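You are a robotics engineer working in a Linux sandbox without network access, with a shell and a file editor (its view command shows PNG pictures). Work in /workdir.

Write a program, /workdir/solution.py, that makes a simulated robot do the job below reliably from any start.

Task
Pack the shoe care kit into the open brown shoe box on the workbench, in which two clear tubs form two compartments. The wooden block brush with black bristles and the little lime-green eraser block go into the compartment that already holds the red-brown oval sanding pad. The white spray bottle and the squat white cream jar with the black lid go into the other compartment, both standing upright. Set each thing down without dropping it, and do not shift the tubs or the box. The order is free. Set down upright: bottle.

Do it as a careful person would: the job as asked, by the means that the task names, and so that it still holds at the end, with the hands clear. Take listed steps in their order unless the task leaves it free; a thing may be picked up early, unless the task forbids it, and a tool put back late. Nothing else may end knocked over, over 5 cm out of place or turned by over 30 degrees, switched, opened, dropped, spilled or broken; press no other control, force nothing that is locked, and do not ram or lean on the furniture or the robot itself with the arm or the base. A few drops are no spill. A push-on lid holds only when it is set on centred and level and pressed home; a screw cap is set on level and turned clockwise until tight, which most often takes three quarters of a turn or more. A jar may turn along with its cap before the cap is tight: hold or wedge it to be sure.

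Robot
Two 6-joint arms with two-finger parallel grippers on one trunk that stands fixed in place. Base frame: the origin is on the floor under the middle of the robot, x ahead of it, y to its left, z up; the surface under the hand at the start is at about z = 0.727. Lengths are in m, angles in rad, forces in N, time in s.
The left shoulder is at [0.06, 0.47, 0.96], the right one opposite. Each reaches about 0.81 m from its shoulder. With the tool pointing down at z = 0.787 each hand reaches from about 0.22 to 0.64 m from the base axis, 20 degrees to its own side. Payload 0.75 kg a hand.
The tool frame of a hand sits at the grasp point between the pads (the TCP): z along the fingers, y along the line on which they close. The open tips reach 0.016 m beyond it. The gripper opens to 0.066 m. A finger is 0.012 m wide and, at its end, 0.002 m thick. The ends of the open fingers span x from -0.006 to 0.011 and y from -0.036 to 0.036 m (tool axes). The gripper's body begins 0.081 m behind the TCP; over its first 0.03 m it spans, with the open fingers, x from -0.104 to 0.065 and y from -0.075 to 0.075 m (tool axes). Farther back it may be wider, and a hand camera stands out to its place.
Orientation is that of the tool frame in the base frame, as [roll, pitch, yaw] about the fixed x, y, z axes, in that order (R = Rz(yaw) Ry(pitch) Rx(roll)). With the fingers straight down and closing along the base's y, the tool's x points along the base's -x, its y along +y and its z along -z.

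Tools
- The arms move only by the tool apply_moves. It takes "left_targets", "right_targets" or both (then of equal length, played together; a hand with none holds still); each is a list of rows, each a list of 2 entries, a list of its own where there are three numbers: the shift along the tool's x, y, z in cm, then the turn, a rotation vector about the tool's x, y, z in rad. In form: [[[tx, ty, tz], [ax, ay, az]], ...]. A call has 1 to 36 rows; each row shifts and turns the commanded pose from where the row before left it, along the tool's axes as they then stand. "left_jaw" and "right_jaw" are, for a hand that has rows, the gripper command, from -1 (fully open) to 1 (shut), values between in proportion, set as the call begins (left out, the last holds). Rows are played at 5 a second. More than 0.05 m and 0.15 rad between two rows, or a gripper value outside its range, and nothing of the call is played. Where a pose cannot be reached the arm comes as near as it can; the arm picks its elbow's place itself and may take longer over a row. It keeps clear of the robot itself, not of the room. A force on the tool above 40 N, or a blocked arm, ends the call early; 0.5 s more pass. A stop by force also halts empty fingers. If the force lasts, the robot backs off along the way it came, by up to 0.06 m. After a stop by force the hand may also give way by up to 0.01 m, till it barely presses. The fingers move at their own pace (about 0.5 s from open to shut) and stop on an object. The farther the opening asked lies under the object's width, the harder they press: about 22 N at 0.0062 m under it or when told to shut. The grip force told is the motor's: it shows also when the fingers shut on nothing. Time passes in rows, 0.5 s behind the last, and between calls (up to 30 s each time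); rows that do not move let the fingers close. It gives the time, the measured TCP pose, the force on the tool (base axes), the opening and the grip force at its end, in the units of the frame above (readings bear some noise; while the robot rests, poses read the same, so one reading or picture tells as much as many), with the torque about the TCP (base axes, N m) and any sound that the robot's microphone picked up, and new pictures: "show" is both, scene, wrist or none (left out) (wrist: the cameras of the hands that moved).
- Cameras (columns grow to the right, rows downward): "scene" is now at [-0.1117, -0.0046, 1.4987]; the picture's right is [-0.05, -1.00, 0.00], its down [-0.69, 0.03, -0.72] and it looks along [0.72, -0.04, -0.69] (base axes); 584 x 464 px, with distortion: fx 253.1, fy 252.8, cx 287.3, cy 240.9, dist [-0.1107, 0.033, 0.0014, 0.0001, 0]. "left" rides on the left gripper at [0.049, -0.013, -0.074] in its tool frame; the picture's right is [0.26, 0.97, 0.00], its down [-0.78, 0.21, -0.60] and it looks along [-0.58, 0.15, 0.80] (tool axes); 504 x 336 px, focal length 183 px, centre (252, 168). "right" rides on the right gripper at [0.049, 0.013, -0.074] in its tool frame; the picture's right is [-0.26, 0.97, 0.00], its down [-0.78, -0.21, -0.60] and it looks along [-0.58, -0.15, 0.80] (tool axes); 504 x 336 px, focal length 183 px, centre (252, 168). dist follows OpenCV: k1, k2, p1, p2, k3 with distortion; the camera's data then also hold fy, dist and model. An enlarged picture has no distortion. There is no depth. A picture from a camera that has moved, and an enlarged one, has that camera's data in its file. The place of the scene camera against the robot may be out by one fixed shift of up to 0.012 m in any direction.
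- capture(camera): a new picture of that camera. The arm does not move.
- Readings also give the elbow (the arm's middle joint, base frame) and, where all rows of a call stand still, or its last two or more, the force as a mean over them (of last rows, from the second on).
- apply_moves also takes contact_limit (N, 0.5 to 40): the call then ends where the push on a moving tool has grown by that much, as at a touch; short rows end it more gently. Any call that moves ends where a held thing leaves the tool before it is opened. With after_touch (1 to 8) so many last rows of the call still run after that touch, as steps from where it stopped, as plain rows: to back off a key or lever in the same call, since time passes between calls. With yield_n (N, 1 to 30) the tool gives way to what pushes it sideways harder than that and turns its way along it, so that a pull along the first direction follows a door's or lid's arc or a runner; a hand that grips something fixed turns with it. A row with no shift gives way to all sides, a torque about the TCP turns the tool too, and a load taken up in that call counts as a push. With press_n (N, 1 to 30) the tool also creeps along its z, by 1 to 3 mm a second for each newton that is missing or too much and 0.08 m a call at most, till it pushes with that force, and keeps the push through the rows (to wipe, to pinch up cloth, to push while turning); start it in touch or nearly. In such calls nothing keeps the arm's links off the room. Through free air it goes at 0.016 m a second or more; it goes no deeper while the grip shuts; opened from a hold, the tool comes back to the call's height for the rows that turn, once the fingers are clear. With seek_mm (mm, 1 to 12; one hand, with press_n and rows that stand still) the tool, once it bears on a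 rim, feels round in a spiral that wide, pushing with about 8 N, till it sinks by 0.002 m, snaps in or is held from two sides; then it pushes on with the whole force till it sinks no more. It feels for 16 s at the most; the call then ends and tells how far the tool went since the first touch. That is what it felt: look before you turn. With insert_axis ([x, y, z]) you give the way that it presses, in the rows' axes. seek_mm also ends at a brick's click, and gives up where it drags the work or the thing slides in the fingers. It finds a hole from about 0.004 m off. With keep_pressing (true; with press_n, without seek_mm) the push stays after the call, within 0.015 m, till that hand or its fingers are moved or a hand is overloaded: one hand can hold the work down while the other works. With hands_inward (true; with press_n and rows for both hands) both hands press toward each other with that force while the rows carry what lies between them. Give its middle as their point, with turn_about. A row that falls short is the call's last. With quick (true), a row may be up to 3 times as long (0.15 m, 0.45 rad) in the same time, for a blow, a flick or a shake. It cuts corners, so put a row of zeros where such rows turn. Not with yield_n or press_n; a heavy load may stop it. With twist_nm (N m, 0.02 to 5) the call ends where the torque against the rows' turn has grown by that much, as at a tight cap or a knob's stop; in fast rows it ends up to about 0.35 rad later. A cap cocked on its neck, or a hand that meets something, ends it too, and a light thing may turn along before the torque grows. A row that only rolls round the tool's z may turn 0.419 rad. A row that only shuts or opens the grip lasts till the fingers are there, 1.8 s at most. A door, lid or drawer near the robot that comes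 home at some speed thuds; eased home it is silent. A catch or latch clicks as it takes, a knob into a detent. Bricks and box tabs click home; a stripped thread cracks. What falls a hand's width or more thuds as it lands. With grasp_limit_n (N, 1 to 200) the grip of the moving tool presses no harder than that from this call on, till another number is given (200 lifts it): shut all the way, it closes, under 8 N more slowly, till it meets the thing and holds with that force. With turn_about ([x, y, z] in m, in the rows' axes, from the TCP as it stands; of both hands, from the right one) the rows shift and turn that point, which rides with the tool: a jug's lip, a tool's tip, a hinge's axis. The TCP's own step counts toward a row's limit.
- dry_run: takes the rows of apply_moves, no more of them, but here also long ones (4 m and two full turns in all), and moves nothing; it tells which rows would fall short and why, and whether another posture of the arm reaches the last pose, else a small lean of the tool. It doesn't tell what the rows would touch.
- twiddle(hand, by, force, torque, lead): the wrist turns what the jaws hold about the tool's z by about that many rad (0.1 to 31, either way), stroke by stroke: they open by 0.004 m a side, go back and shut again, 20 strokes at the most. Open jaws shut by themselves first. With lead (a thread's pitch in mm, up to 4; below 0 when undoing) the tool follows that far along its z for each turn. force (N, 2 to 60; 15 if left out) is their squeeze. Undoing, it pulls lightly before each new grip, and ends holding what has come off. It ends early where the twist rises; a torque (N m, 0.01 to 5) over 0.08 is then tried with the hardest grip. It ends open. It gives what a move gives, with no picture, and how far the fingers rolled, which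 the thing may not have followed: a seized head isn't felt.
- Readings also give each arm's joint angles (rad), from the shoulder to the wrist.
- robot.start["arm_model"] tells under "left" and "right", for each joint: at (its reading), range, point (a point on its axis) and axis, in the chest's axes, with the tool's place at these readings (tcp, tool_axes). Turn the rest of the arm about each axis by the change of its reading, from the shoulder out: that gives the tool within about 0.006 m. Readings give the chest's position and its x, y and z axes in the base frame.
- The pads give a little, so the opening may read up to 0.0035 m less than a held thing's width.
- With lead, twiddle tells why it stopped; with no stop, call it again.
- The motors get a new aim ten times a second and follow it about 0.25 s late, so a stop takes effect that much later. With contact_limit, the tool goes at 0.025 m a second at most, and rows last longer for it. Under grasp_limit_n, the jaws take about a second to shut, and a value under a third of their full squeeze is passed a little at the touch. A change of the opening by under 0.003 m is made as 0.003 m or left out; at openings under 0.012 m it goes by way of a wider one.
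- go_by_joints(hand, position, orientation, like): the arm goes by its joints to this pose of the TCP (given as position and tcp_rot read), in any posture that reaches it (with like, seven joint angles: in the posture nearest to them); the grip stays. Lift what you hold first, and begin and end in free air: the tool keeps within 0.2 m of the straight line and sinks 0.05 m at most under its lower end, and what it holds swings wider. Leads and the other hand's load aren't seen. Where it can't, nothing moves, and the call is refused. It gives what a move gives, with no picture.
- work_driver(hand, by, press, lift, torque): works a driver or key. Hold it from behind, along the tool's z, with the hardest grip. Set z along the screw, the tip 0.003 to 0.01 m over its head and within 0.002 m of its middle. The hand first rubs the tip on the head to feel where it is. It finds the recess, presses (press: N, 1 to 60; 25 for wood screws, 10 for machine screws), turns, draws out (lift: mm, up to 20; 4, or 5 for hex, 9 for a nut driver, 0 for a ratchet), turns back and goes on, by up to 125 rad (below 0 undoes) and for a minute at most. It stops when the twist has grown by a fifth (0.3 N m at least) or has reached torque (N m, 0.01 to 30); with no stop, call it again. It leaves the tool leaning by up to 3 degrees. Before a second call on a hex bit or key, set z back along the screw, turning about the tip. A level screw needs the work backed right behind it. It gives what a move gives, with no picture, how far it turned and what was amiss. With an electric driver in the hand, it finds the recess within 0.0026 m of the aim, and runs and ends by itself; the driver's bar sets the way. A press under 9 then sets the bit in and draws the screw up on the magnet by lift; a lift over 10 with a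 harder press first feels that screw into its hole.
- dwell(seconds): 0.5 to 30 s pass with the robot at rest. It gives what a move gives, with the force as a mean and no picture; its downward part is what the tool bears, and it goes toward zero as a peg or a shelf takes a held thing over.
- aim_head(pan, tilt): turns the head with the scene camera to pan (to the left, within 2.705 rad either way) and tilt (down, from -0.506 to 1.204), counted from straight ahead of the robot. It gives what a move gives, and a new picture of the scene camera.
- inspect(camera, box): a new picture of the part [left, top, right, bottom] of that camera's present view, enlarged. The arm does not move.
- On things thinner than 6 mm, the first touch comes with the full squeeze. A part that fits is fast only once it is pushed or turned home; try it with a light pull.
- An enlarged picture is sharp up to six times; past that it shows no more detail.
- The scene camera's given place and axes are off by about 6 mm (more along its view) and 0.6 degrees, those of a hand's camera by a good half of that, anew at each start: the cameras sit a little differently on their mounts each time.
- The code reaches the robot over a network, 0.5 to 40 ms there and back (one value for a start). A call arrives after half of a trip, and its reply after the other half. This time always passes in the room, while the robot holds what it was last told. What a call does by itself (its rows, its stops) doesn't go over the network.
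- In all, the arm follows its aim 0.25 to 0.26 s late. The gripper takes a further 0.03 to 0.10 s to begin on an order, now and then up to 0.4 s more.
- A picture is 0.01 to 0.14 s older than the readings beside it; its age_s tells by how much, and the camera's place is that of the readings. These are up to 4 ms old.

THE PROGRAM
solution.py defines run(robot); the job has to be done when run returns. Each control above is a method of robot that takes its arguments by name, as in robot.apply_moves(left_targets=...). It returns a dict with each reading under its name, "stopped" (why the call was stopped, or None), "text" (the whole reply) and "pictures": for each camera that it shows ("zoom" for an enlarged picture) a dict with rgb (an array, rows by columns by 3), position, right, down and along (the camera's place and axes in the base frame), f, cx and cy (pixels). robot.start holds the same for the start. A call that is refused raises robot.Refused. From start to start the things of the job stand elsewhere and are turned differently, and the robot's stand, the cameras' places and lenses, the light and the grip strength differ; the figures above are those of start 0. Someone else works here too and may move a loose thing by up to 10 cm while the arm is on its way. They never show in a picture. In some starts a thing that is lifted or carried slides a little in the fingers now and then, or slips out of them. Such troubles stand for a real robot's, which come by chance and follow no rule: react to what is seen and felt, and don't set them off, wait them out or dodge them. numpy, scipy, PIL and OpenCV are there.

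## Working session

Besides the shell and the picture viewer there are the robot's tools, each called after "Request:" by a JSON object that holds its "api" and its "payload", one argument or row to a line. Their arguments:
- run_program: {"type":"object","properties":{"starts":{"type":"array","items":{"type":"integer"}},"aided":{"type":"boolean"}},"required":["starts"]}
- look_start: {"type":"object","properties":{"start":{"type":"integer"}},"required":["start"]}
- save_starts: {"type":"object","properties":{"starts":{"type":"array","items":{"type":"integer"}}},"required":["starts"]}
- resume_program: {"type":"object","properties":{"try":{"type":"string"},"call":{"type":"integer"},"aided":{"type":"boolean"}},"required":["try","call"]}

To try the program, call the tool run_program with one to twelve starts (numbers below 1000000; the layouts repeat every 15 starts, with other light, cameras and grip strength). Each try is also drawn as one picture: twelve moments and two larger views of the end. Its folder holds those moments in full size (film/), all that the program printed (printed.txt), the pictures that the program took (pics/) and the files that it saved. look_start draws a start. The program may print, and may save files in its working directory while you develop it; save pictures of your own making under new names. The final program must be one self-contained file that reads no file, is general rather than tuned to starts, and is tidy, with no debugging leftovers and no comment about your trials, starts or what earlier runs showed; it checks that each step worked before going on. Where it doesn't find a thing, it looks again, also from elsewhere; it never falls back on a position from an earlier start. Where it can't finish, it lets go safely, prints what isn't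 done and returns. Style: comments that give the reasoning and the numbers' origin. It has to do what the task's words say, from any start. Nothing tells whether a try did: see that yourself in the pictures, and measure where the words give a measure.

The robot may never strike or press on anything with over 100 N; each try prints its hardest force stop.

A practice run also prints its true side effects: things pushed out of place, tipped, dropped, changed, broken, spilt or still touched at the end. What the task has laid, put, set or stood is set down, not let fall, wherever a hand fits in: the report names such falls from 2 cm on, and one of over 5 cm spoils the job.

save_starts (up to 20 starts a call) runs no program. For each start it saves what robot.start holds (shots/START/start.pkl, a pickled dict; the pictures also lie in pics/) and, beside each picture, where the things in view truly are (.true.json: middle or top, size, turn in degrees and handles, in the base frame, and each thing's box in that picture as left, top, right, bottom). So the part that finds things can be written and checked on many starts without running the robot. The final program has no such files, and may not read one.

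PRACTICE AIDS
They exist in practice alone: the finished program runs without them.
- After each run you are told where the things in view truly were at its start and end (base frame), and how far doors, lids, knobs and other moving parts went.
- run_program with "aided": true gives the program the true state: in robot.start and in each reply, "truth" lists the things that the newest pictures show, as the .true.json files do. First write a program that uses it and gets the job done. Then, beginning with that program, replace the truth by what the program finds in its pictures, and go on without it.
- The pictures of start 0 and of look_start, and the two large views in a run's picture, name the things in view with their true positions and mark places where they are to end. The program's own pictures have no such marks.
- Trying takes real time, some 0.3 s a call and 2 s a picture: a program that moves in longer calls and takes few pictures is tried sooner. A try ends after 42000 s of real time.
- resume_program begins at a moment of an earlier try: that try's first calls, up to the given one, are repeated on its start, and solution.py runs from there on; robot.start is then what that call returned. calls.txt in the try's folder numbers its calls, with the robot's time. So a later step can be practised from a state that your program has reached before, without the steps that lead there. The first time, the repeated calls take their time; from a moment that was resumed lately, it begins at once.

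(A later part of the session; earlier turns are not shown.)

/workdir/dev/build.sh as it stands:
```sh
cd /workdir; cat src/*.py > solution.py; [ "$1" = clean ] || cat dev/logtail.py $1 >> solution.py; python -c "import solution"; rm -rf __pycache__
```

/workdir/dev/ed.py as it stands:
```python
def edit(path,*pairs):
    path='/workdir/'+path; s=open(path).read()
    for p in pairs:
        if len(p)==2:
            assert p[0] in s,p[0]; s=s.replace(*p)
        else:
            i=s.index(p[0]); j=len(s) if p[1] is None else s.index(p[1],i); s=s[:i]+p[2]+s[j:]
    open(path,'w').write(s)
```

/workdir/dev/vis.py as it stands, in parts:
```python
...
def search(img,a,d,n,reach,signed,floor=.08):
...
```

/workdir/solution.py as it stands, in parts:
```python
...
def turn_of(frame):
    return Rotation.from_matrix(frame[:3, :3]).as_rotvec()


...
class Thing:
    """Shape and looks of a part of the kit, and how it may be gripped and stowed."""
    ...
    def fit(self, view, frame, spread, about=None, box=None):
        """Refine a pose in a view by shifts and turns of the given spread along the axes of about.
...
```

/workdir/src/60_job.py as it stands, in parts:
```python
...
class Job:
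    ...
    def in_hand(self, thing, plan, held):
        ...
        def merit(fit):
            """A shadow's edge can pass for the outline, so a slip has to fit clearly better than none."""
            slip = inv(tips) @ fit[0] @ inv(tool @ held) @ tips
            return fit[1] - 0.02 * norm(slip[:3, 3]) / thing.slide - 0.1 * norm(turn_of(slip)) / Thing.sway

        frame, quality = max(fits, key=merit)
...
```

```bash
cd /workdir && PYTHONPATH=dev python -B - <<'E'
from ed import edit
edit('src/60_job.py',
("""            return fit[1] - 0.02 * norm(slip[:3, 3]) / thing.slide - 0.1 * norm(turn_of(slip)) / Thing.sway
""","""            return fit[1] - 0.02 * norm(slip[:3, 3]) / Thing.slide - 0.1 * norm(turn_of(slip)) / Thing.sway
"""))
E
awk 'length>110{print FILENAME": "FNR}' src/*.py; bash dev/build.sh clean; cp solution.py dev/solution_032.py; python -m pyflakes solution.py 2>&1 | head; tail -5 solution.py
python - <<'E'
import random,os,re
used={int(re.search(r'start(\d+)',d).group(1)) for d in os.listdir('/workdir/runs')}
random.seed(32)
for rnd in range(2):
    o=[]
    for l in range(15):
        while (n:=random.randrange(7000,66000)*15+l) in used: pass
        o.append(n)
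    print(o)
E
```

```text
python3.13: No module named pyflakes
            print(f"Not done: the {thing.name} is not in its compartment.")


def run(robot):
    Job(robot).run()
[181095, 314986, 247187, 402978, 791509, 989945, 338766, 592837, 128903, 813024, 142900, 203546, 424212, 605308, 429749]
[933765, 161086, 618932, 783858, 971839, 565820, 469671, 696022, 105728, 638214, 847465, 873281, 229272, 620773, 114254]
```

Request:
{"api": "run_program", "payload": {
  "starts": [181095,314986,247187,402978,791509,989945,338766,592837,128903,813024,142900,203546]
}}

```text
start 181095: the simulator could not run this start; take another

start 314986: the simulator could not run this start; take another

start 247187: the program ran to its end; ended at 450 s after 227 calls; force stops 0; side effects: none; picture: runs/032_start247187/film.png
truly, at the start (base frame, m): brown shoe cream jar middle [0.45, 0.19, 0.748], turned -90.0 degrees; suds box top [0.5, 0.02, 0.735], turned -90.0 degrees; black bristle brush middle [0.399, -0.344, 0.744], turned -114.0 degrees; rinse box top [0.5, -0.12, 0.735], turned -90.0 degrees; lime eraser block middle [0.234, -0.228, 0.731], turned -76.0 degrees; shoe cleaner bottle middle [0.337, 0.153, 0.796], turned 18.0 degrees; shoe cleaner spray button middle [0.337, 0.153, 0.886], slid to -0.0 (shut 0.0, open 0.006); shoe cleaner spray top middle [0.337, 0.153, 0.863], turned 18.0 degrees; cream jar lid middle [0.45, 0.19, 0.766], turned -90.0 degrees; soapy water box middle [0.5, 0.02, 0.76], turned -90.0 degrees; rinse water box middle [0.5, -0.12, 0.762], turned -90.0 degrees; brown shoe box middle [0.5, -0.05, 0.78], turned -90.0 degrees; oval sanding pad middle [0.5, -0.12, 0.737], turned -90.0 degrees
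truly, at the end (base frame, m): brown shoe cream jar middle [0.53, 0.014, 0.756], turned -60.0 degrees; suds box top [0.5, 0.02, 0.735], turned -90.0 degrees; black bristle brush middle [0.497, -0.127, 0.756], turned 0.0 degrees; rinse box top [0.501, -0.119, 0.735], turned -90.0 degrees; lime eraser block middle [0.502, -0.095, 0.744], turned 179.0 degrees; shoe cleaner bottle middle [0.465, 0.032, 0.804], turned 38.0 degrees; brown shoe box lid middle [0.34, -0.58, 0.742], turned -90.0 degrees; black trainer middle [0.533, -0.5, 0.779], turned 90.0 degrees
truly, parts that move: shoe cleaner spray button slides from 0 (shut) to 6 (open) mm: -0 at the start, -0 to -0 on the way, -0 at the end; sneaker tongue turns from 0 (shut) to 115 (open) degrees: 6 at the start, 6 to 6 on the way, 6 at the end

start 402978: the simulator could not run this start; take another

start 791509: the simulator could not run this start; take another

start 989945: the simulator could not run this start; take another

start 338766: the simulator could not run this start; take another

start 592837: the simulator could not run this start; take another

start 128903: the simulator could not run this start; take another

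start 813024: the simulator could not run this start; take another

start 142900: the simulator could not run this start; take another

start 203546: the simulator could not run this start; take another
```

```bash
cd /workdir; df -h /workdir /tmp; du -sh runs; free -m; ps aux --sort=-%cpu | head -5 | cut -c1-160; ls -d runs/032*; ls runs/032*/ | head -30
```

```text
Filesystem      Size  Used Avail Use% Mounted on
/dev/vda        252G  8.5G   73G  11% /
/dev/vda        252G  8.5G   73G  11% /
7.1G	runs
               total        used        free      shared  buff/cache   available
Mem:            3984         345        3670          13         184        3638
Swap:              0           0           0
USER       PID %CPU %MEM    VSZ   RSS TTY      STAT START   TIME COMMAND
root        51  2.3  0.0      0     0 ?        S    05:44   8:07 [kswapd0]
root         1  0.5  0.3  66216 13820 ?        S<Ll 05:44   1:45 /process_api --firecracker-init --addr 0.0.0.0:2024 --max-ws-buffer-size 32768 --block-local-co
root      7578  0.2  0.0      0     0 ?        I    10:49   0:05 [kworker/0:1-cgroup_pidlist_destroy]
runs/032_start128903
runs/032_start142900
runs/032_start181095
runs/032_start203546
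runs/032_start247187
runs/032_start314986
runs/032_start338766
runs/032_start402978
runs/032_start592837
runs/032_start791509
runs/032_start813024
runs/032_start989945
runs/032_start128903/:
pics
printed.txt
solution.py

runs/032_start142900/:
pics
printed.txt
solution.py

runs/032_start181095/:
pics
printed.txt
solution.py

runs/032_start203546/:
pics
printed.txt
solution.py

runs/032_start247187/:
calls.txt
film
film.png
pics
printed.txt
solution.py

runs/032_start314986/:
pics
```

```bash
cd /workdir && for d in runs/032*; do echo $d $(ls $d/pics | grep -c png) $(ls $d/pics | tail -1) $(stat -c %y $d/solution.py | cut -c12-19) $(stat -c %y $d/printed.txt | cut -c12-19) "$(cat $d/printed.txt | tail -3)"; done
```

```text
runs/032_start128903 28 059_left.png 10:48:57 10:48:57 
runs/032_start142900 25 049_zoom.png 10:49:16 10:49:17 
runs/032_start181095 20 044_zoom.png 10:49:46 10:49:46 
runs/032_start203546 24 048_zoom.png 10:49:22 10:49:22 
runs/032_start247187 70 257_left.png 10:49:22 10:49:22 
runs/032_start314986 25 050_zoom.png 10:48:55 10:48:56 
runs/032_start338766 22 046_zoom.png 10:49:43 10:49:43 
runs/032_start402978 20 043_zoom.png 10:49:45 10:49:46 
runs/032_start592837 20 043_zoom.png 10:49:46 10:49:46 
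runs/032_start791509 24 048_zoom.png 10:49:21 10:49:21 
runs/032_start813024 27 060_zoom.png 10:48:58 10:48:58 
runs/032_start989945 25 050_zoom.png 10:48:58 10:48:58 
```

Request:
{"api": "run_program", "payload": {
  "starts": [933765,161086,783858,638214]
}}

```text
start 933765: the program ran to its end; ended at 387 s after 225 calls; force stops 0; side effects: none; picture: runs/033_start933765/film.png
truly, at the start (base frame, m): brown shoe cream jar middle [0.45, 0.24, 0.748], turned -90.0 degrees; suds box top [0.5, 0.07, 0.735], turned -90.0 degrees; black bristle brush middle [0.464, -0.261, 0.744], turned 32.0 degrees; rinse box top [0.5, -0.07, 0.735], turned -90.0 degrees; lime eraser block middle [0.254, -0.202, 0.731], turned -131.0 degrees; shoe cleaner bottle middle [0.297, 0.087, 0.796], turned 90.0 degrees; shoe cleaner spray button middle [0.297, 0.087, 0.886], slid to -0.0 (shut 0.0, open 0.006); shoe cleaner spray top middle [0.297, 0.087, 0.863], turned 90.0 degrees; cream jar lid middle [0.45, 0.24, 0.766], turned -90.0 degrees; soapy water box middle [0.5, 0.07, 0.76], turned -90.0 degrees; rinse water box middle [0.5, -0.07, 0.762], turned -90.0 degrees; brown shoe box middle [0.5, 0.0, 0.78], turned -90.0 degrees; oval sanding pad middle [0.5, -0.07, 0.737], turned -90.0 degrees
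truly, at the end (base frame, m): brown shoe cream jar middle [0.532, 0.061, 0.756], turned -109.0 degrees; suds box top [0.501, 0.069, 0.735], turned -90.0 degrees; black bristle brush middle [0.506, -0.082, 0.756], turned -6.0 degrees; rinse box top [0.501, -0.069, 0.735], turned -90.0 degrees; lime eraser block middle [0.505, -0.048, 0.744], turned -179.0 degrees; shoe cleaner bottle middle [0.466, 0.077, 0.804], turned 161.0 degrees; brown shoe box lid middle [0.34, -0.53, 0.742], turned -90.0 degrees; black trainer middle [0.533, -0.45, 0.779], turned 90.0 degrees
truly, parts that move: shoe cleaner spray button slides from 0 (shut) to 6 (open) mm: -0 at the start, -0 to -0 on the way, -0 at the end; sneaker tongue turns from 0 (shut) to 115 (open) degrees: 6 at the start, 6 to 6 on the way, 6 at the end

start 161086: the program ran to its end; ended at 374 s after 224 calls; force stops 0; side effects: none; picture: runs/033_start161086/film.png
truly, at the start (base frame, m): brown shoe cream jar middle [0.45, 0.24, 0.748], turned -90.0 degrees; suds box top [0.5, 0.07, 0.735], turned -90.0 degrees; black bristle brush middle [0.345, -0.284, 0.744], turned 21.0 degrees; rinse box top [0.5, -0.07, 0.735], turned -90.0 degrees; lime eraser block middle [0.302, 0.011, 0.731], turned 147.0 degrees; shoe cleaner bottle middle [0.242, 0.179, 0.796], turned 149.0 degrees; shoe cleaner spray button middle [0.242, 0.179, 0.886], slid to -0.0 (shut 0.0, open 0.006); shoe cleaner spray top middle [0.242, 0.179, 0.863], turned 149.0 degrees; rinse water box middle [0.5, -0.07, 0.762], turned -90.0 degrees; brown shoe box middle [0.5, 0.0, 0.78], turned -90.0 degrees; oval sanding pad middle [0.5, -0.07, 0.737], turned -90.0 degrees; soapy water box middle [0.5, 0.07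, 0.76], turned -90.0 degrees; cream jar lid middle [0.45, 0.24, 0.766], turned -90.0 degrees
truly, at the end (base frame, m): brown shoe cream jar middle [0.53, 0.063, 0.756], turned -110.0 degrees; suds box top [0.501, 0.07, 0.735], turned -90.0 degrees; black bristle brush middle [0.506, -0.08, 0.756], turned -6.0 degrees; rinse box top [0.5, -0.07, 0.735], turned -90.0 degrees; lime eraser block middle [0.504, -0.047, 0.744], turned 179.0 degrees; shoe cleaner bottle middle [0.466, 0.077, 0.804], turned 169.0 degrees; brown shoe box lid middle [0.34, -0.53, 0.742], turned -90.0 degrees; black trainer middle [0.533, -0.45, 0.779], turned 90.0 degrees
truly, parts that move: shoe cleaner spray button slides from 0 (shut) to 6 (open) mm: -0 at the start, -0 to -0 on the way, -0 at the end; sneaker tongue turns from 0 (shut) to 115 (open) degrees: 6 at the start, 6 to 6 on the way, 6 at the end

start 783858: the program ran to its end; ended at 372 s after 223 calls; force stops 0; side effects: none; picture: runs/033_start783858/film.png
truly, at the start (base frame, m): brown shoe cream jar middle [0.45, 0.29, 0.748], turned -90.0 degrees; suds box top [0.5, 0.12, 0.735], turned -90.0 degrees; black bristle brush middle [0.397, -0.235, 0.744], turned 53.0 degrees; rinse box top [0.5, -0.02, 0.735], turned -90.0 degrees; lime eraser block middle [0.348, -0.121, 0.731], turned -16.0 degrees; shoe cleaner bottle middle [0.25, 0.092, 0.796], turned -50.0 degrees; shoe cleaner spray button middle [0.25, 0.092, 0.886], slid to -0.0 (shut 0.0, open 0.006); shoe cleaner spray top middle [0.25, 0.092, 0.863], turned -50.0 degrees; rinse water box middle [0.5, -0.02, 0.762], turned -90.0 degrees; oval sanding pad middle [0.5, -0.02, 0.737], turned -90.0 degrees; brown shoe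 box middle [0.5, 0.05, 0.78], turned -90.0 degrees; cream jar lid middle [0.45, 0.29, 0.766], turned -90.0 degrees; soapy water box middle [0.5, 0.12, 0.76], turned -90.0 degrees; black trainer middle [0.533, -0.4, 0.779], turned 90.0 degrees
truly, at the end (base frame, m): brown shoe cream jar middle [0.531, 0.118, 0.756], turned -90.0 degrees; suds box top [0.501, 0.119, 0.735], turned -90.0 degrees; black bristle brush middle [0.516, -0.033, 0.756], turned -5.0 degrees; rinse box top [0.499, -0.021, 0.735], turned -90.0 degrees; lime eraser block middle [0.502, 0.002, 0.744], turned -1.0 degrees; shoe cleaner bottle middle [0.467, 0.127, 0.804], turned 171.0 degrees; brown shoe box lid middle [0.34, -0.48, 0.742], turned -90.0 degrees; sponge middle [0.535, -0.655, 0.743]; black trainer middle [0.533, -0.4, 0.779], turned 90.0 degrees
truly, parts that move: shoe cleaner spray button slides from 0 (shut) to 6 (open) mm: -0 at the start, -0 to -0 on the way, -0 at the end; sneaker tongue turns from 0 (shut) to 115 (open) degrees: 6 at the start, 6 to 6 on the way, 6 at the end

start 638214: the program ran to its end; ended at 367 s after 222 calls; force stops 0; side effects: none; picture: runs/033_start638214/film.png
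truly, at the start (base frame, m): brown shoe cream jar middle [0.45, 0.34, 0.748], turned -90.0 degrees; suds box top [0.5, 0.17, 0.735], turned -90.0 degrees; black bristle brush middle [0.284, -0.217, 0.744], turned 139.0 degrees; rinse box top [0.5, 0.03, 0.735], turned -90.0 degrees; lime eraser block middle [0.259, -0.001, 0.731], turned 1.0 degrees; shoe cleaner bottle middle [0.264, 0.294, 0.796], turned -53.0 degrees; shoe cleaner spray button middle [0.264, 0.294, 0.886], slid to -0.0 (shut 0.0, open 0.006); shoe cleaner spray top middle [0.264, 0.294, 0.863], turned -53.0 degrees; cream jar lid middle [0.45, 0.34, 0.766], turned -90.0 degrees; rinse water box middle [0.5, 0.03, 0.762], turned -90.0 degrees; oval sanding pad middle [0.5, 0.03, 0.737], turned -90.0 degrees; brown shoe box middle [0.5, 0.1, 0.78], turned -90.0 degrees; soapy water box middle [0.5, 0.17, 0.76], turned -90.0 degrees; sneaker tongue middle [0.758, 0.167, 0.837], turned to 6.0 degrees (shut 0.0, open 115.0); unlaced white sneaker middle [0.762, 0.162, 0.785], turned -53.0 degrees; black trainer middle [0.533, -0.35, 0.779], turned 90.0 degrees
truly, at the end (base frame, m): brown shoe cream jar middle [0.53, 0.174, 0.756], turned -9.0 degrees; suds box top [0.502, 0.169, 0.735], turned -90.0 degrees; black bristle brush middle [0.513, 0.034, 0.756], turned -156.0 degrees; rinse box top [0.5, 0.03, 0.735], turned -90.0 degrees; lime eraser block middle [0.541, 0.012, 0.743], turned 17.0 degrees; shoe cleaner bottle middle [0.466, 0.156, 0.804], turned -23.0 degrees; brown shoe box lid middle [0.34, -0.43, 0.742], turned -90.0 degrees; sponge middle [0.535, -0.605, 0.743]
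truly, parts that move: shoe cleaner spray button slides from 0 (shut) to 6 (open) mm: -0 at the start, -0 to -0 on the way, -0 at the end; sneaker tongue turns from 0 (shut) to 115 (open) degrees: 6 at the start, 6 to 6 on the way, 6 at the end; shoe dryer door turns from 0 (shut) to 115 (open) degrees: 0 at the start, 0 to 0 on the way, 0 at the end; dryer heat dial turns from -50 (shut) to 50 (open) degrees: -50 at the start, -50 to -50 on the way, -50 at the end
```

Request:
{"api": "run_program", "payload": {
  "starts": [971839,565820,469671,696022,105728]
}}

```text
start 971839: the program ran to its end; ended at 390 s after 227 calls; force stops 0; side effects: none; picture: runs/034_start971839/film.png
truly, at the start (base frame, m): brown shoe cream jar middle [0.45, 0.24, 0.748], turned -90.0 degrees; suds box top [0.5, 0.07, 0.735], turned -90.0 degrees; black bristle brush middle [0.306, -0.322, 0.744], turned -8.0 degrees; rinse box top [0.5, -0.07, 0.735], turned -90.0 degrees; lime eraser block middle [0.304, -0.178, 0.731], turned 137.0 degrees; shoe cleaner bottle middle [0.291, 0.268, 0.796], turned 8.0 degrees; shoe cleaner spray button middle [0.291, 0.268, 0.886], slid to -0.0 (shut 0.0, open 0.006); shoe cleaner spray top middle [0.291, 0.268, 0.863], turned 8.0 degrees; cream jar lid middle [0.45, 0.24, 0.766], turned -90.0 degrees; rinse water box middle [0.5, -0.07, 0.762], turned -90.0 degrees; soapy water box middle [0.5, 0.07, 0.76], turned -90.0 degrees; oval sanding pad middle [0.5, -0.07, 0.737], turned -90.0 degrees; brown shoe box middle [0.5, 0.0, 0.78], turned -90.0 degrees
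truly, at the end (base frame, m): brown shoe cream jar middle [0.53, 0.063, 0.756], turned -111.0 degrees; suds box top [0.501, 0.069, 0.735], turned -90.0 degrees; black bristle brush middle [0.508, -0.077, 0.756], turned -6.0 degrees; rinse box top [0.501, -0.069, 0.735], turned -90.0 degrees; lime eraser block middle [0.518, -0.047, 0.744], turned 180.0 degrees; shoe cleaner bottle middle [0.466, 0.077, 0.804], turned 40.0 degrees; brown shoe box lid middle [0.34, -0.53, 0.742], turned -90.0 degrees; black trainer middle [0.533, -0.45, 0.779], turned 90.0 degrees
truly, parts that move: shoe cleaner spray button slides from 0 (shut) to 6 (open) mm: -0 at the start, -0 to -0 on the way, -0 at the end; sneaker tongue turns from 0 (shut) to 115 (open) degrees: 6 at the start, 6 to 6 on the way, 6 at the end

start 565820: the program ran to its end; ended at 403 s after 223 calls; force stops 0; side effects: none; picture: runs/034_start565820/film.png
truly, at the start (base frame, m): brown shoe cream jar middle [0.45, 0.19, 0.748], turned -90.0 degrees; suds box top [0.5, 0.02, 0.735], turned -90.0 degrees; black bristle brush middle [0.263, -0.328, 0.744], turned 73.0 degrees; rinse box top [0.5, -0.12, 0.735], turned -90.0 degrees; lime eraser block middle [0.291, -0.098, 0.731], turned 173.0 degrees; shoe cleaner bottle middle [0.329, 0.135, 0.796], turned -168.0 degrees; shoe cleaner spray button middle [0.329, 0.135, 0.886], slid to -0.0 (shut 0.0, open 0.006); shoe cleaner spray top middle [0.329, 0.135, 0.863], turned -168.0 degrees; cream jar lid middle [0.45, 0.19, 0.766], turned -90.0 degrees; soapy water box middle [0.5, 0.02, 0.76], turned -90.0 degrees; rinse water box middle [0.5, -0.12, 0.762], turned -90.0 degrees; brown shoe box middle [0.5, -0.05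, 0.78], turned -90.0 degrees; oval sanding pad middle [0.5, -0.12, 0.737], turned -90.0 degrees
truly, at the end (base frame, m): brown shoe cream jar middle [0.533, 0.012, 0.756], turned -91.0 degrees; suds box top [0.5, 0.02, 0.735], turned -90.0 degrees; black bristle brush middle [0.496, -0.123, 0.756], turned 179.0 degrees; rinse box top [0.5, -0.12, 0.735], turned -90.0 degrees; lime eraser block middle [0.506, -0.096, 0.744], turned 178.0 degrees; shoe cleaner bottle middle [0.467, 0.03, 0.804], turned 152.0 degrees; brown shoe box lid middle [0.34, -0.58, 0.742], turned -90.0 degrees; black trainer middle [0.533, -0.5, 0.779], turned 90.0 degrees
truly, parts that move: shoe cleaner spray button slides from 0 (shut) to 6 (open) mm: -0 at the start, -0 to -0 on the way, -0 at the end; sneaker tongue turns from 0 (shut) to 115 (open) degrees: 6 at the start, 6 to 6 on the way, 6 at the end

start 469671: the program ran to its end; ended at 403 s after 224 calls; force stops 0; side effects: none; picture: runs/034_start469671/film.png
truly, at the start (base frame, m): brown shoe cream jar middle [0.4, 0.29, 0.748], turned -90.0 degrees; suds box top [0.45, 0.12, 0.735], turned -90.0 degrees; black bristle brush middle [0.318, -0.231, 0.744], turned 86.0 degrees; rinse box top [0.45, -0.02, 0.735], turned -90.0 degrees; lime eraser block middle [0.307, -0.114, 0.731], turned 2.0 degrees; shoe cleaner bottle middle [0.246, 0.171, 0.796], turned 83.0 degrees; shoe cleaner spray button middle [0.246, 0.171, 0.886], slid to -0.0 (shut 0.0, open 0.006); shoe cleaner spray top middle [0.246, 0.171, 0.863], turned 83.0 degrees; cream jar lid middle [0.4, 0.29, 0.766], turned -90.0 degrees; soapy water box middle [0.45, 0.12, 0.76], turned -90.0 degrees; rinse water box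 middle [0.45, -0.02, 0.762], turned -90.0 degrees; brown shoe box middle [0.45, 0.05, 0.78], turned -90.0 degrees; oval sanding pad middle [0.45, -0.02, 0.737], turned -90.0 degrees; sneaker tongue middle [0.708, 0.118, 0.837], turned to 6.0 degrees (shut 0.0, open 115.0)
truly, at the end (base frame, m): brown shoe cream jar middle [0.481, 0.122, 0.756], turned -10.0 degrees; suds box top [0.451, 0.119, 0.735], turned -90.0 degrees; black bristle brush middle [0.446, -0.009, 0.756], turned -174.0 degrees; rinse box top [0.451, -0.018, 0.735], turned -90.0 degrees; lime eraser block middle [0.486, -0.039, 0.744], turned -15.0 degrees; shoe cleaner bottle middle [0.416, 0.105, 0.804], turned 153.0 degrees; brown shoe box lid middle [0.29, -0.48, 0.742], turned -90.0 degrees; sponge middle [0.485, -0.655, 0.743]; black trainer middle [0.483, -0.4, 0.779], turned 90.0 degrees
truly, parts that move: shoe cleaner spray button slides from 0 (shut) to 6 (open) mm: -0 at the start, -0 to -0 on the way, -0 at the end; sneaker tongue turns from 0 (shut) to 115 (open) degrees: 6 at the start, 6 to 6 on the way, 6 at the end; shoe dryer door turns from 0 (shut) to 115 (open) degrees: 0 at the start, 0 to 0 on the way, 0 at the end

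start 696022: the program ran to its end; ended at 391 s after 224 calls; force stops 0; side effects: none; picture: runs/034_start696022/film.png
truly, at the start (base frame, m): brown shoe cream jar middle [0.45, 0.24, 0.748], turned -90.0 degrees; suds box top [0.5, 0.07, 0.735], turned -90.0 degrees; black bristle brush middle [0.353, -0.247, 0.744], turned 129.0 degrees; rinse box top [0.5, -0.07, 0.735], turned -90.0 degrees; lime eraser block middle [0.314, -0.049, 0.731], turned 151.0 degrees; shoe cleaner bottle middle [0.277, 0.077, 0.796], turned -135.0 degrees; shoe cleaner spray button middle [0.277, 0.077, 0.886], slid to -0.0 (shut 0.0, open 0.006); shoe cleaner spray top middle [0.277, 0.077, 0.863], turned -134.0 degrees; cream jar lid middle [0.45, 0.24, 0.766], turned -90.0 degrees; soapy water box middle [0.5, 0.07, 0.76], turned -90.0 degrees; brown shoe box middle [0.5, 0.0, 0.78], turned -90.0 degrees; rinse water box middle [0.5, -0.07, 0.762], turned -90.0 degrees; oval sanding pad middle [0.5, -0.07, 0.737], turned -90.0 degrees; sneaker tongue middle [0.758, 0.068, 0.837], turned to 6.0 degrees (shut 0.0, open 115.0)
truly, at the end (base frame, m): brown shoe cream jar middle [0.532, 0.062, 0.756], turned -110.0 degrees; suds box top [0.501, 0.069, 0.735], turned -90.0 degrees; black bristle brush middle [0.497, -0.077, 0.756], turned 178.0 degrees; rinse box top [0.502, -0.069, 0.735], turned -90.0 degrees; lime eraser block middle [0.504, -0.049, 0.744], turned -177.0 degrees; shoe cleaner bottle middle [0.464, 0.073, 0.804], turned -65.0 degrees; brown shoe box lid middle [0.34, -0.53, 0.742], turned -90.0 degrees; black trainer middle [0.533, -0.45, 0.779], turned 90.0 degrees; sponge middle [0.535, -0.705, 0.743]
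truly, parts that move: shoe cleaner spray button slides from 0 (shut) to 6 (open) mm: -0 at the start, -0 to -0 on the way, -0 at the end; sneaker tongue turns from 0 (shut) to 115 (open) degrees: 6 at the start, 6 to 6 on the way, 6 at the end

start 105728: the program ran to its end; ended at 411 s after 234 calls; force stops 0; side effects: none; picture: runs/034_start105728/film.png
truly, at the start (base frame, m): brown shoe cream jar middle [0.45, 0.24, 0.748], turned -90.0 degrees; suds box top [0.5, 0.07, 0.735], turned -90.0 degrees; black bristle brush middle [0.517, -0.231, 0.744], turned -46.0 degrees; rinse box top [0.5, -0.07, 0.735], turned -90.0 degrees; lime eraser block middle [0.309, 0.022, 0.731], turned -6.0 degrees; shoe cleaner bottle middle [0.354, 0.236, 0.796], turned 104.0 degrees; shoe cleaner spray button middle [0.354, 0.236, 0.886], slid to -0.0 (shut 0.0, open 0.006); shoe cleaner spray top middle [0.354, 0.236, 0.863], turned 104.0 degrees; cream jar lid middle [0.45, 0.24, 0.766], turned -90.0 degrees; rinse water box middle [0.5, -0.07, 0.762], turned -90.0 degrees; brown shoe box middle [0.5, 0.0, 0.78], turned -90.0 degrees; oval sanding pad middle [0.5, -0.07, 0.737], turned -90.0 degrees; soapy water box middle [0.5, 0.07, 0.76], turned -90.0 degrees
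truly, at the end (base frame, m): brown shoe cream jar middle [0.533, 0.063, 0.756], turned -21.0 degrees; suds box top [0.501, 0.069, 0.735], turned -90.0 degrees; black bristle brush middle [0.508, -0.079, 0.756], turned 174.0 degrees; rinse box top [0.501, -0.069, 0.735], turned -90.0 degrees; lime eraser block middle [0.507, -0.048, 0.744], turned 1.0 degrees; shoe cleaner bottle middle [0.467, 0.065, 0.804], turned 134.0 degrees; brown shoe box lid middle [0.34, -0.53, 0.742], turned -90.0 degrees; black trainer middle [0.533, -0.45, 0.779], turned 90.0 degrees; sponge middle [0.535, -0.705, 0.743]
truly, parts that move: shoe cleaner spray button slides from 0 (shut) to 6 (open) mm: -0 at the start, -0 to -0 on the way, -0 at the end; sneaker tongue turns from 0 (shut) to 115 (open) degrees: 6 at the start, 6 to 6 on the way, 6 at the end
```

Request:
{"api": "run_program", "payload": {
  "starts": [847465,873281,229272,620773,114254]
}}

```text
start 847465: the program ran to its end; ended at 370 s after 227 calls; force stops 0; side effects: none; picture: runs/035_start847465/film.png
truly, at the start (base frame, m): brown shoe cream jar middle [0.45, 0.29, 0.748], turned -90.0 degrees; suds box top [0.5, 0.12, 0.735], turned -90.0 degrees; black bristle brush middle [0.4, -0.243, 0.744], turned 51.0 degrees; rinse box top [0.5, -0.02, 0.735], turned -90.0 degrees; lime eraser block middle [0.307, -0.078, 0.731], turned -46.0 degrees; shoe cleaner bottle middle [0.342, 0.267, 0.796], turned 149.0 degrees; shoe cleaner spray button middle [0.342, 0.267, 0.886], slid to -0.0 (shut 0.0, open 0.006); shoe cleaner spray top middle [0.342, 0.267, 0.863], turned 149.0 degrees; rinse water box middle [0.5, -0.02, 0.762], turned -90.0 degrees; cream jar lid middle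 [0.45, 0.29, 0.766], turned -90.0 degrees; oval sanding pad middle [0.5, -0.02, 0.737], turned -90.0 degrees; brown shoe box middle [0.5, 0.05, 0.78], turned -90.0 degrees; soapy water box middle [0.5, 0.12, 0.76], turned -90.0 degrees; sneaker tongue middle [0.758, 0.118, 0.837], turned to 6.0 degrees (shut 0.0, open 115.0); black trainer middle [0.533, -0.4, 0.779], turned 90.0 degrees
truly, at the end (base frame, m): brown shoe cream jar middle [0.532, 0.123, 0.756], turned 50.0 degrees; suds box top [0.501, 0.119, 0.735], turned -90.0 degrees; black bristle brush middle [0.511, -0.028, 0.756], turned -6.0 degrees; rinse box top [0.5, -0.02, 0.735], turned -90.0 degrees; lime eraser block middle [0.529, 0.005, 0.744], turned 0.0 degrees; shoe cleaner bottle middle [0.469, 0.116, 0.804], turned 9.0 degrees; brown shoe box lid middle [0.34, -0.48, 0.742], turned -90.0 degrees; sponge middle [0.535, -0.655, 0.743]; black trainer middle [0.533, -0.4, 0.779], turned 90.0 degrees
truly, parts that move: shoe cleaner spray button slides from 0 (shut) to 6 (open) mm: -0 at the start, -0 to -0 on the way, -0 at the end; sneaker tongue turns from 0 (shut) to 115 (open) degrees: 6 at the start, 6 to 6 on the way, 6 at the end

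start 873281: the program ran to its end; ended at 373 s after 229 calls; force stops 0; side effects: none; picture: runs/035_start873281/film.png
truly, at the start (base frame, m): brown shoe cream jar middle [0.5, 0.24, 0.748], turned -90.0 degrees; suds box top [0.55, 0.07, 0.735], turned -90.0 degrees; black bristle brush middle [0.316, -0.179, 0.744], turned -138.0 degrees; rinse box top [0.55, -0.07, 0.735], turned -90.0 degrees; lime eraser block middle [0.316, -0.03, 0.731], turned -149.0 degrees; shoe cleaner bottle middle [0.294, 0.065, 0.796], turned 137.0 degrees; shoe cleaner spray button middle [0.294, 0.065, 0.886], slid to -0.0 (shut 0.0, open 0.006); shoe cleaner spray top middle [0.294, 0.065, 0.863], turned 137.0 degrees; rinse water box middle [0.55, -0.07, 0.762], turned -90.0 degrees; brown shoe box middle [0.55, 0.0, 0.78], turned -90.0 degrees; oval sanding pad middle [0.55, -0.07, 0.737], turned -90.0 degrees; cream jar lid middle [0.5, 0.24, 0.766], turned -90.0 degrees; soapy water box middle [0.55, 0.07, 0.76], turned -90.0 degrees
truly, at the end (base frame, m): brown shoe cream jar middle [0.584, 0.059, 0.756], turned -109.0 degrees; suds box top [0.551, 0.07, 0.735], turned -90.0 degrees; black bristle brush middle [0.542, -0.073, 0.756], turned -4.0 degrees; lime eraser block middle [0.569, -0.048, 0.744], turned 179.0 degrees; shoe cleaner bottle middle [0.52, 0.077, 0.804], turned -173.0 degrees; brown shoe box lid middle [0.39, -0.53, 0.742], turned -90.0 degrees
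truly, parts that move: shoe cleaner spray button slides from 0 (shut) to 6 (open) mm: -0 at the start, -0 to -0 on the way, -0 at the end; sneaker tongue turns from 0 (shut) to 115 (open) degrees: 6 at the start, 6 to 6 on the way, 6 at the end

start 229272: the program ran to its end; ended at 385 s after 224 calls; force stops 0; side effects: none; picture: runs/035_start229272/film.png
truly, at the start (base frame, m): brown shoe cream jar middle [0.45, 0.24, 0.748], turned -90.0 degrees; suds box top [0.5, 0.07, 0.735], turned -90.0 degrees; black bristle brush middle [0.272, -0.26, 0.744], turned 141.0 degrees; rinse box top [0.5, -0.07, 0.735], turned -90.0 degrees; lime eraser block middle [0.283, -0.141, 0.731], turned -128.0 degrees; shoe cleaner bottle middle [0.369, 0.212, 0.796], turned 46.0 degrees; shoe cleaner spray button middle [0.369, 0.212, 0.886], slid to -0.0 (shut 0.0, open 0.006); shoe cleaner spray top middle [0.369, 0.212, 0.863], turned 46.0 degrees; rinse water box middle [0.5, -0.07, 0.762], turned -90.0 degrees; oval sanding pad middle [0.5, -0.07, 0.737], turned -90.0 degrees; cream jar lid middle [0.45, 0.24, 0.766], turned -90.0 degrees; brown shoe box middle [0.5, 0.0, 0.78], turned -90.0 degrees; soapy water box middle [0.5, 0.07, 0.76], turned -90.0 degrees; black trainer middle [0.533, -0.45, 0.779], turned 90.0 degrees
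truly, at the end (base frame, m): brown shoe cream jar middle [0.529, 0.065, 0.756], turned -29.0 degrees; suds box top [0.5, 0.07, 0.735], turned -90.0 degrees; black bristle brush middle [0.491, -0.08, 0.756], turned 179.0 degrees; rinse box top [0.5, -0.07, 0.735], turned -90.0 degrees; lime eraser block middle [0.507, -0.047, 0.744], turned 180.0 degrees; shoe cleaner bottle middle [0.467, 0.081, 0.804], turned 107.0 degrees; brown shoe box lid middle [0.34, -0.53, 0.742], turned -90.0 degrees; black trainer middle [0.533, -0.45, 0.779], turned 90.0 degrees
truly, parts that move: shoe cleaner spray button slides from 0 (shut) to 6 (open) mm: -0 at the start, -0 to -0 on the way, -0 at the end; sneaker tongue turns from 0 (shut) to 115 (open) degrees: 6 at the start, 6 to 6 on the way, 6 at the end

start 620773: the program ran to its end; ended at 375 s after 223 calls; force stops 0; side effects: none; picture: runs/035_start620773/film.png
truly, at the start (base frame, m): brown shoe cream jar middle [0.45, 0.24, 0.748], turned -90.0 degrees; suds box top [0.5, 0.07, 0.735], turned -90.0 degrees; black bristle brush middle [0.322, -0.263, 0.744], turned 116.0 degrees; rinse box top [0.5, -0.07, 0.735], turned -90.0 degrees; lime eraser block middle [0.336, -0.079, 0.731], turned -106.0 degrees; shoe cleaner bottle middle [0.355, 0.244, 0.796], turned 38.0 degrees; shoe cleaner spray button middle [0.355, 0.244, 0.886], slid to -0.0 (shut 0.0, open 0.006); shoe cleaner spray top middle [0.355, 0.244, 0.863], turned 38.0 degrees; rinse water box middle [0.5, -0.07, 0.762], turned -90.0 degrees; brown shoe box middle [0.5, 0.0, 0.78], turned -90.0 degrees; oval sanding pad middle [0.5, -0.07, 0.737], turned -90.0 degrees; soapy water box middle [0.5, 0.07, 0.76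], turned -90.0 degrees; cream jar lid middle [0.45, 0.24, 0.766], turned -90.0 degrees
truly, at the end (base frame, m): brown shoe cream jar middle [0.533, 0.062, 0.756], turned -9.0 degrees; suds box top [0.502, 0.068, 0.735], turned -90.0 degrees; black bristle brush middle [0.517, -0.077, 0.756], turned 0.0 degrees; rinse box top [0.501, -0.07, 0.735], turned -90.0 degrees; lime eraser block middle [0.505, -0.048, 0.744], turned 0.0 degrees; shoe cleaner bottle middle [0.471, 0.083, 0.804], turned -22.0 degrees; brown shoe box lid middle [0.34, -0.53, 0.742], turned -90.0 degrees; black trainer middle [0.533, -0.45, 0.779], turned 90.0 degrees
truly, parts that move: shoe cleaner spray button slides from 0 (shut) to 6 (open) mm: -0 at the start, -0 to -0 on the way, -0 at the end; sneaker tongue turns from 0 (shut) to 115 (open) degrees: 6 at the start, 6 to 6 on the way, 6 at the end

start 114254: the program ran to its end; ended at 390 s after 227 calls; force stops 0; side effects: none; picture: runs/035_start114254/film.png
truly, at the start (base frame, m): brown shoe cream jar middle [0.45, 0.24, 0.748], turned -90.0 degrees; suds box top [0.5, 0.07, 0.735], turned -90.0 degrees; black bristle brush middle [0.535, -0.22, 0.744], turned -163.0 degrees; rinse box top [0.5, -0.07, 0.735], turned -90.0 degrees; lime eraser block middle [0.302, -0.119, 0.731], turned -44.0 degrees; shoe cleaner bottle middle [0.363, 0.232, 0.796], turned 4.0 degrees; shoe cleaner spray button middle [0.363, 0.232, 0.886], slid to -0.0 (shut 0.0, open 0.006); shoe cleaner spray top middle [0.363, 0.232, 0.863], turned 4.0 degrees; cream jar lid middle [0.45, 0.24, 0.766], turned -90.0 degrees; soapy water box middle [0.5, 0.07, 0.76], turned -90.0 degrees; rinse water box middle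 [0.5, -0.07, 0.762], turned -90.0 degrees; brown shoe box middle [0.5, 0.0, 0.78], turned -90.0 degrees; oval sanding pad middle [0.5, -0.07, 0.737], turned -90.0 degrees
truly, at the end (base frame, m): brown shoe cream jar middle [0.53, 0.066, 0.756], turned -10.0 degrees; suds box top [0.5, 0.07, 0.735], turned -90.0 degrees; black bristle brush middle [0.507, -0.082, 0.756], turned 174.0 degrees; rinse box top [0.501, -0.069, 0.735], turned -90.0 degrees; lime eraser block middle [0.504, -0.048, 0.744], turned -1.0 degrees; shoe cleaner bottle middle [0.467, 0.08, 0.804], turned 54.0 degrees; brown shoe box lid middle [0.34, -0.53, 0.742], turned -90.0 degrees; black trainer middle [0.533, -0.45, 0.779], turned 90.0 degrees
truly, parts that move: shoe cleaner spray button slides from 0 (shut) to 6 (open) mm: -0 at the start, -0 to -0 on the way, -0 at the end; sneaker tongue turns from 0 (shut) to 115 (open) degrees: 6 at the start, 6 to 6 on the way, 6 at the end
```

```bash
cd /workdir && cmp solution.py dev/solution_032.py && echo same && python -c "import ast;ast.parse(open('solution.py').read());print('ok')" && wc -l solution.py && grep -nE "open\(|truth|imwrite|\.save\(|pickle|np\.load|DEBUG|debug" solution.py; ls runs | tail -30
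```

```text
same
ok
1627 solution.py
031_start6
031_start671049
031_start9
031_start99939
032_start128903
032_start142900
032_start181095
032_start203546
032_start247187
032_start314986
032_start338766
032_start402978
032_start592837
032_start791509
032_start813024
032_start989945
033_start161086
033_start638214
033_start783858
033_start933765
034_start105728
034_start469671
034_start565820
034_start696022
034_start971839
035_start114254
035_start229272
035_start620773
035_start847465
035_start873281
```

View /workdir/runs/035_start873281/film.png

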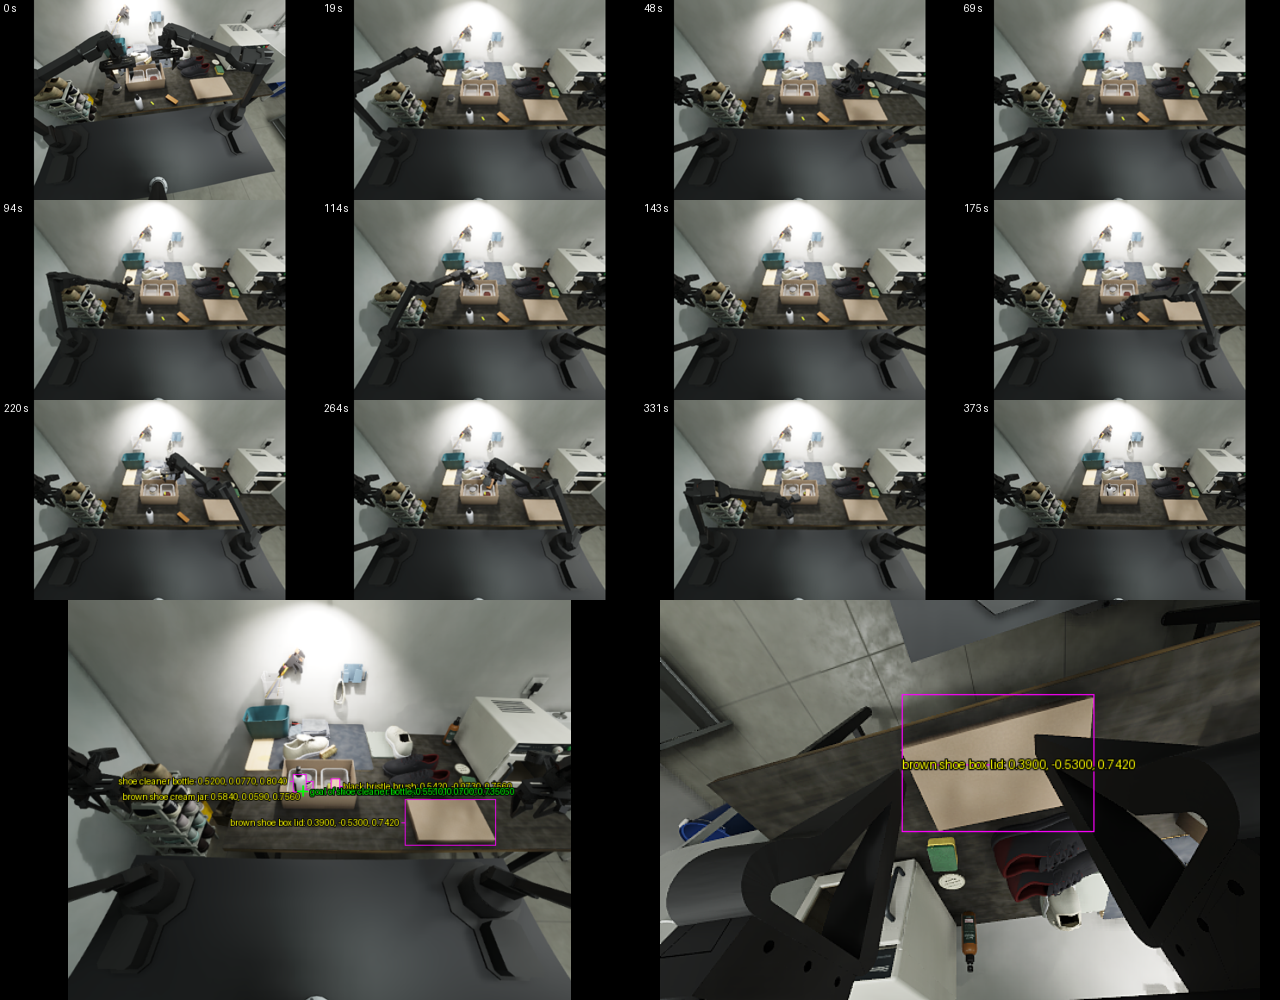

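View /workdir/runs/033_start638214/film.png

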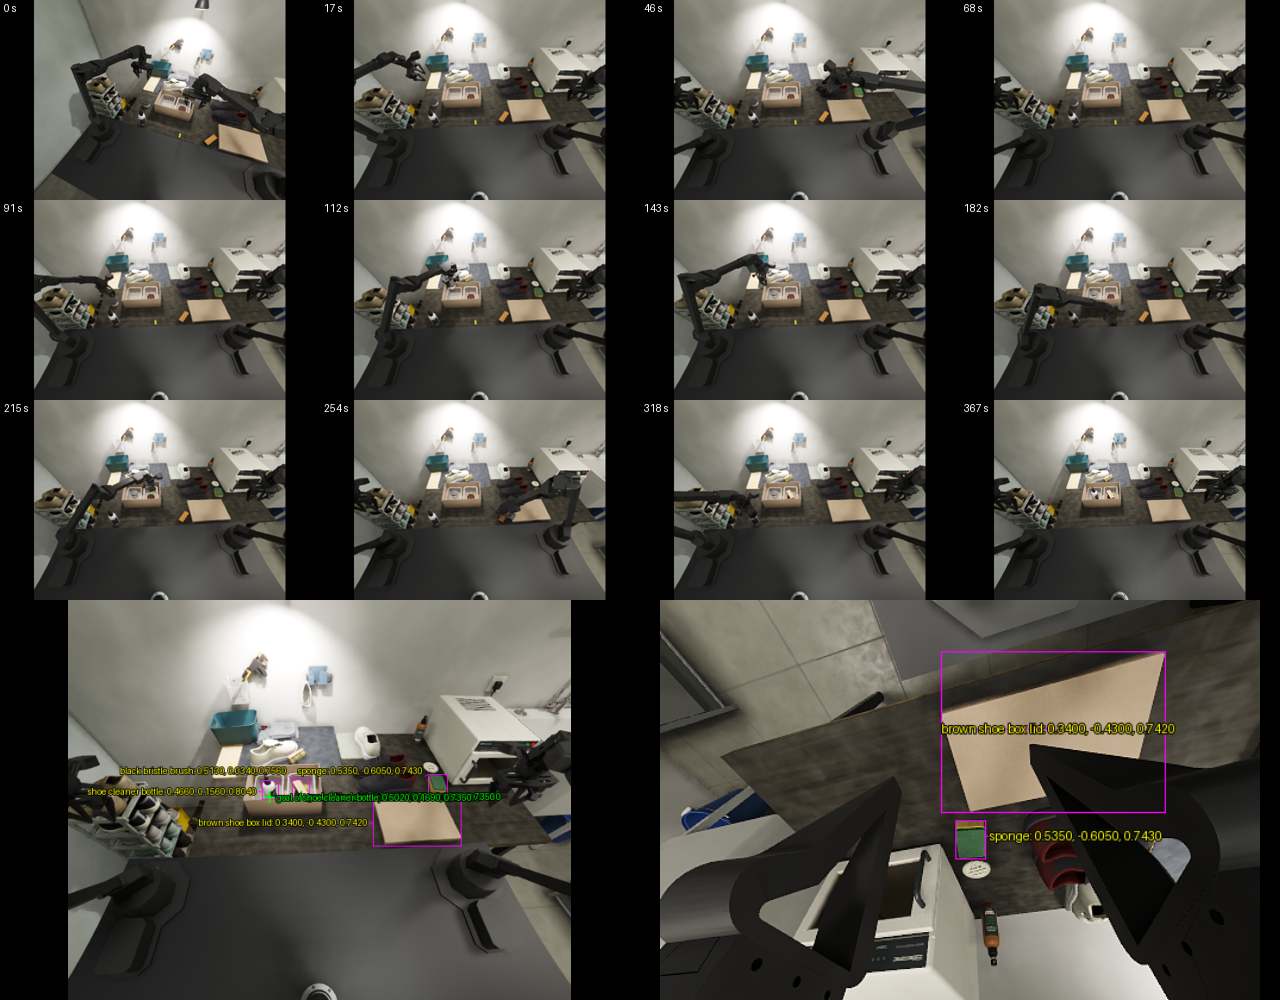

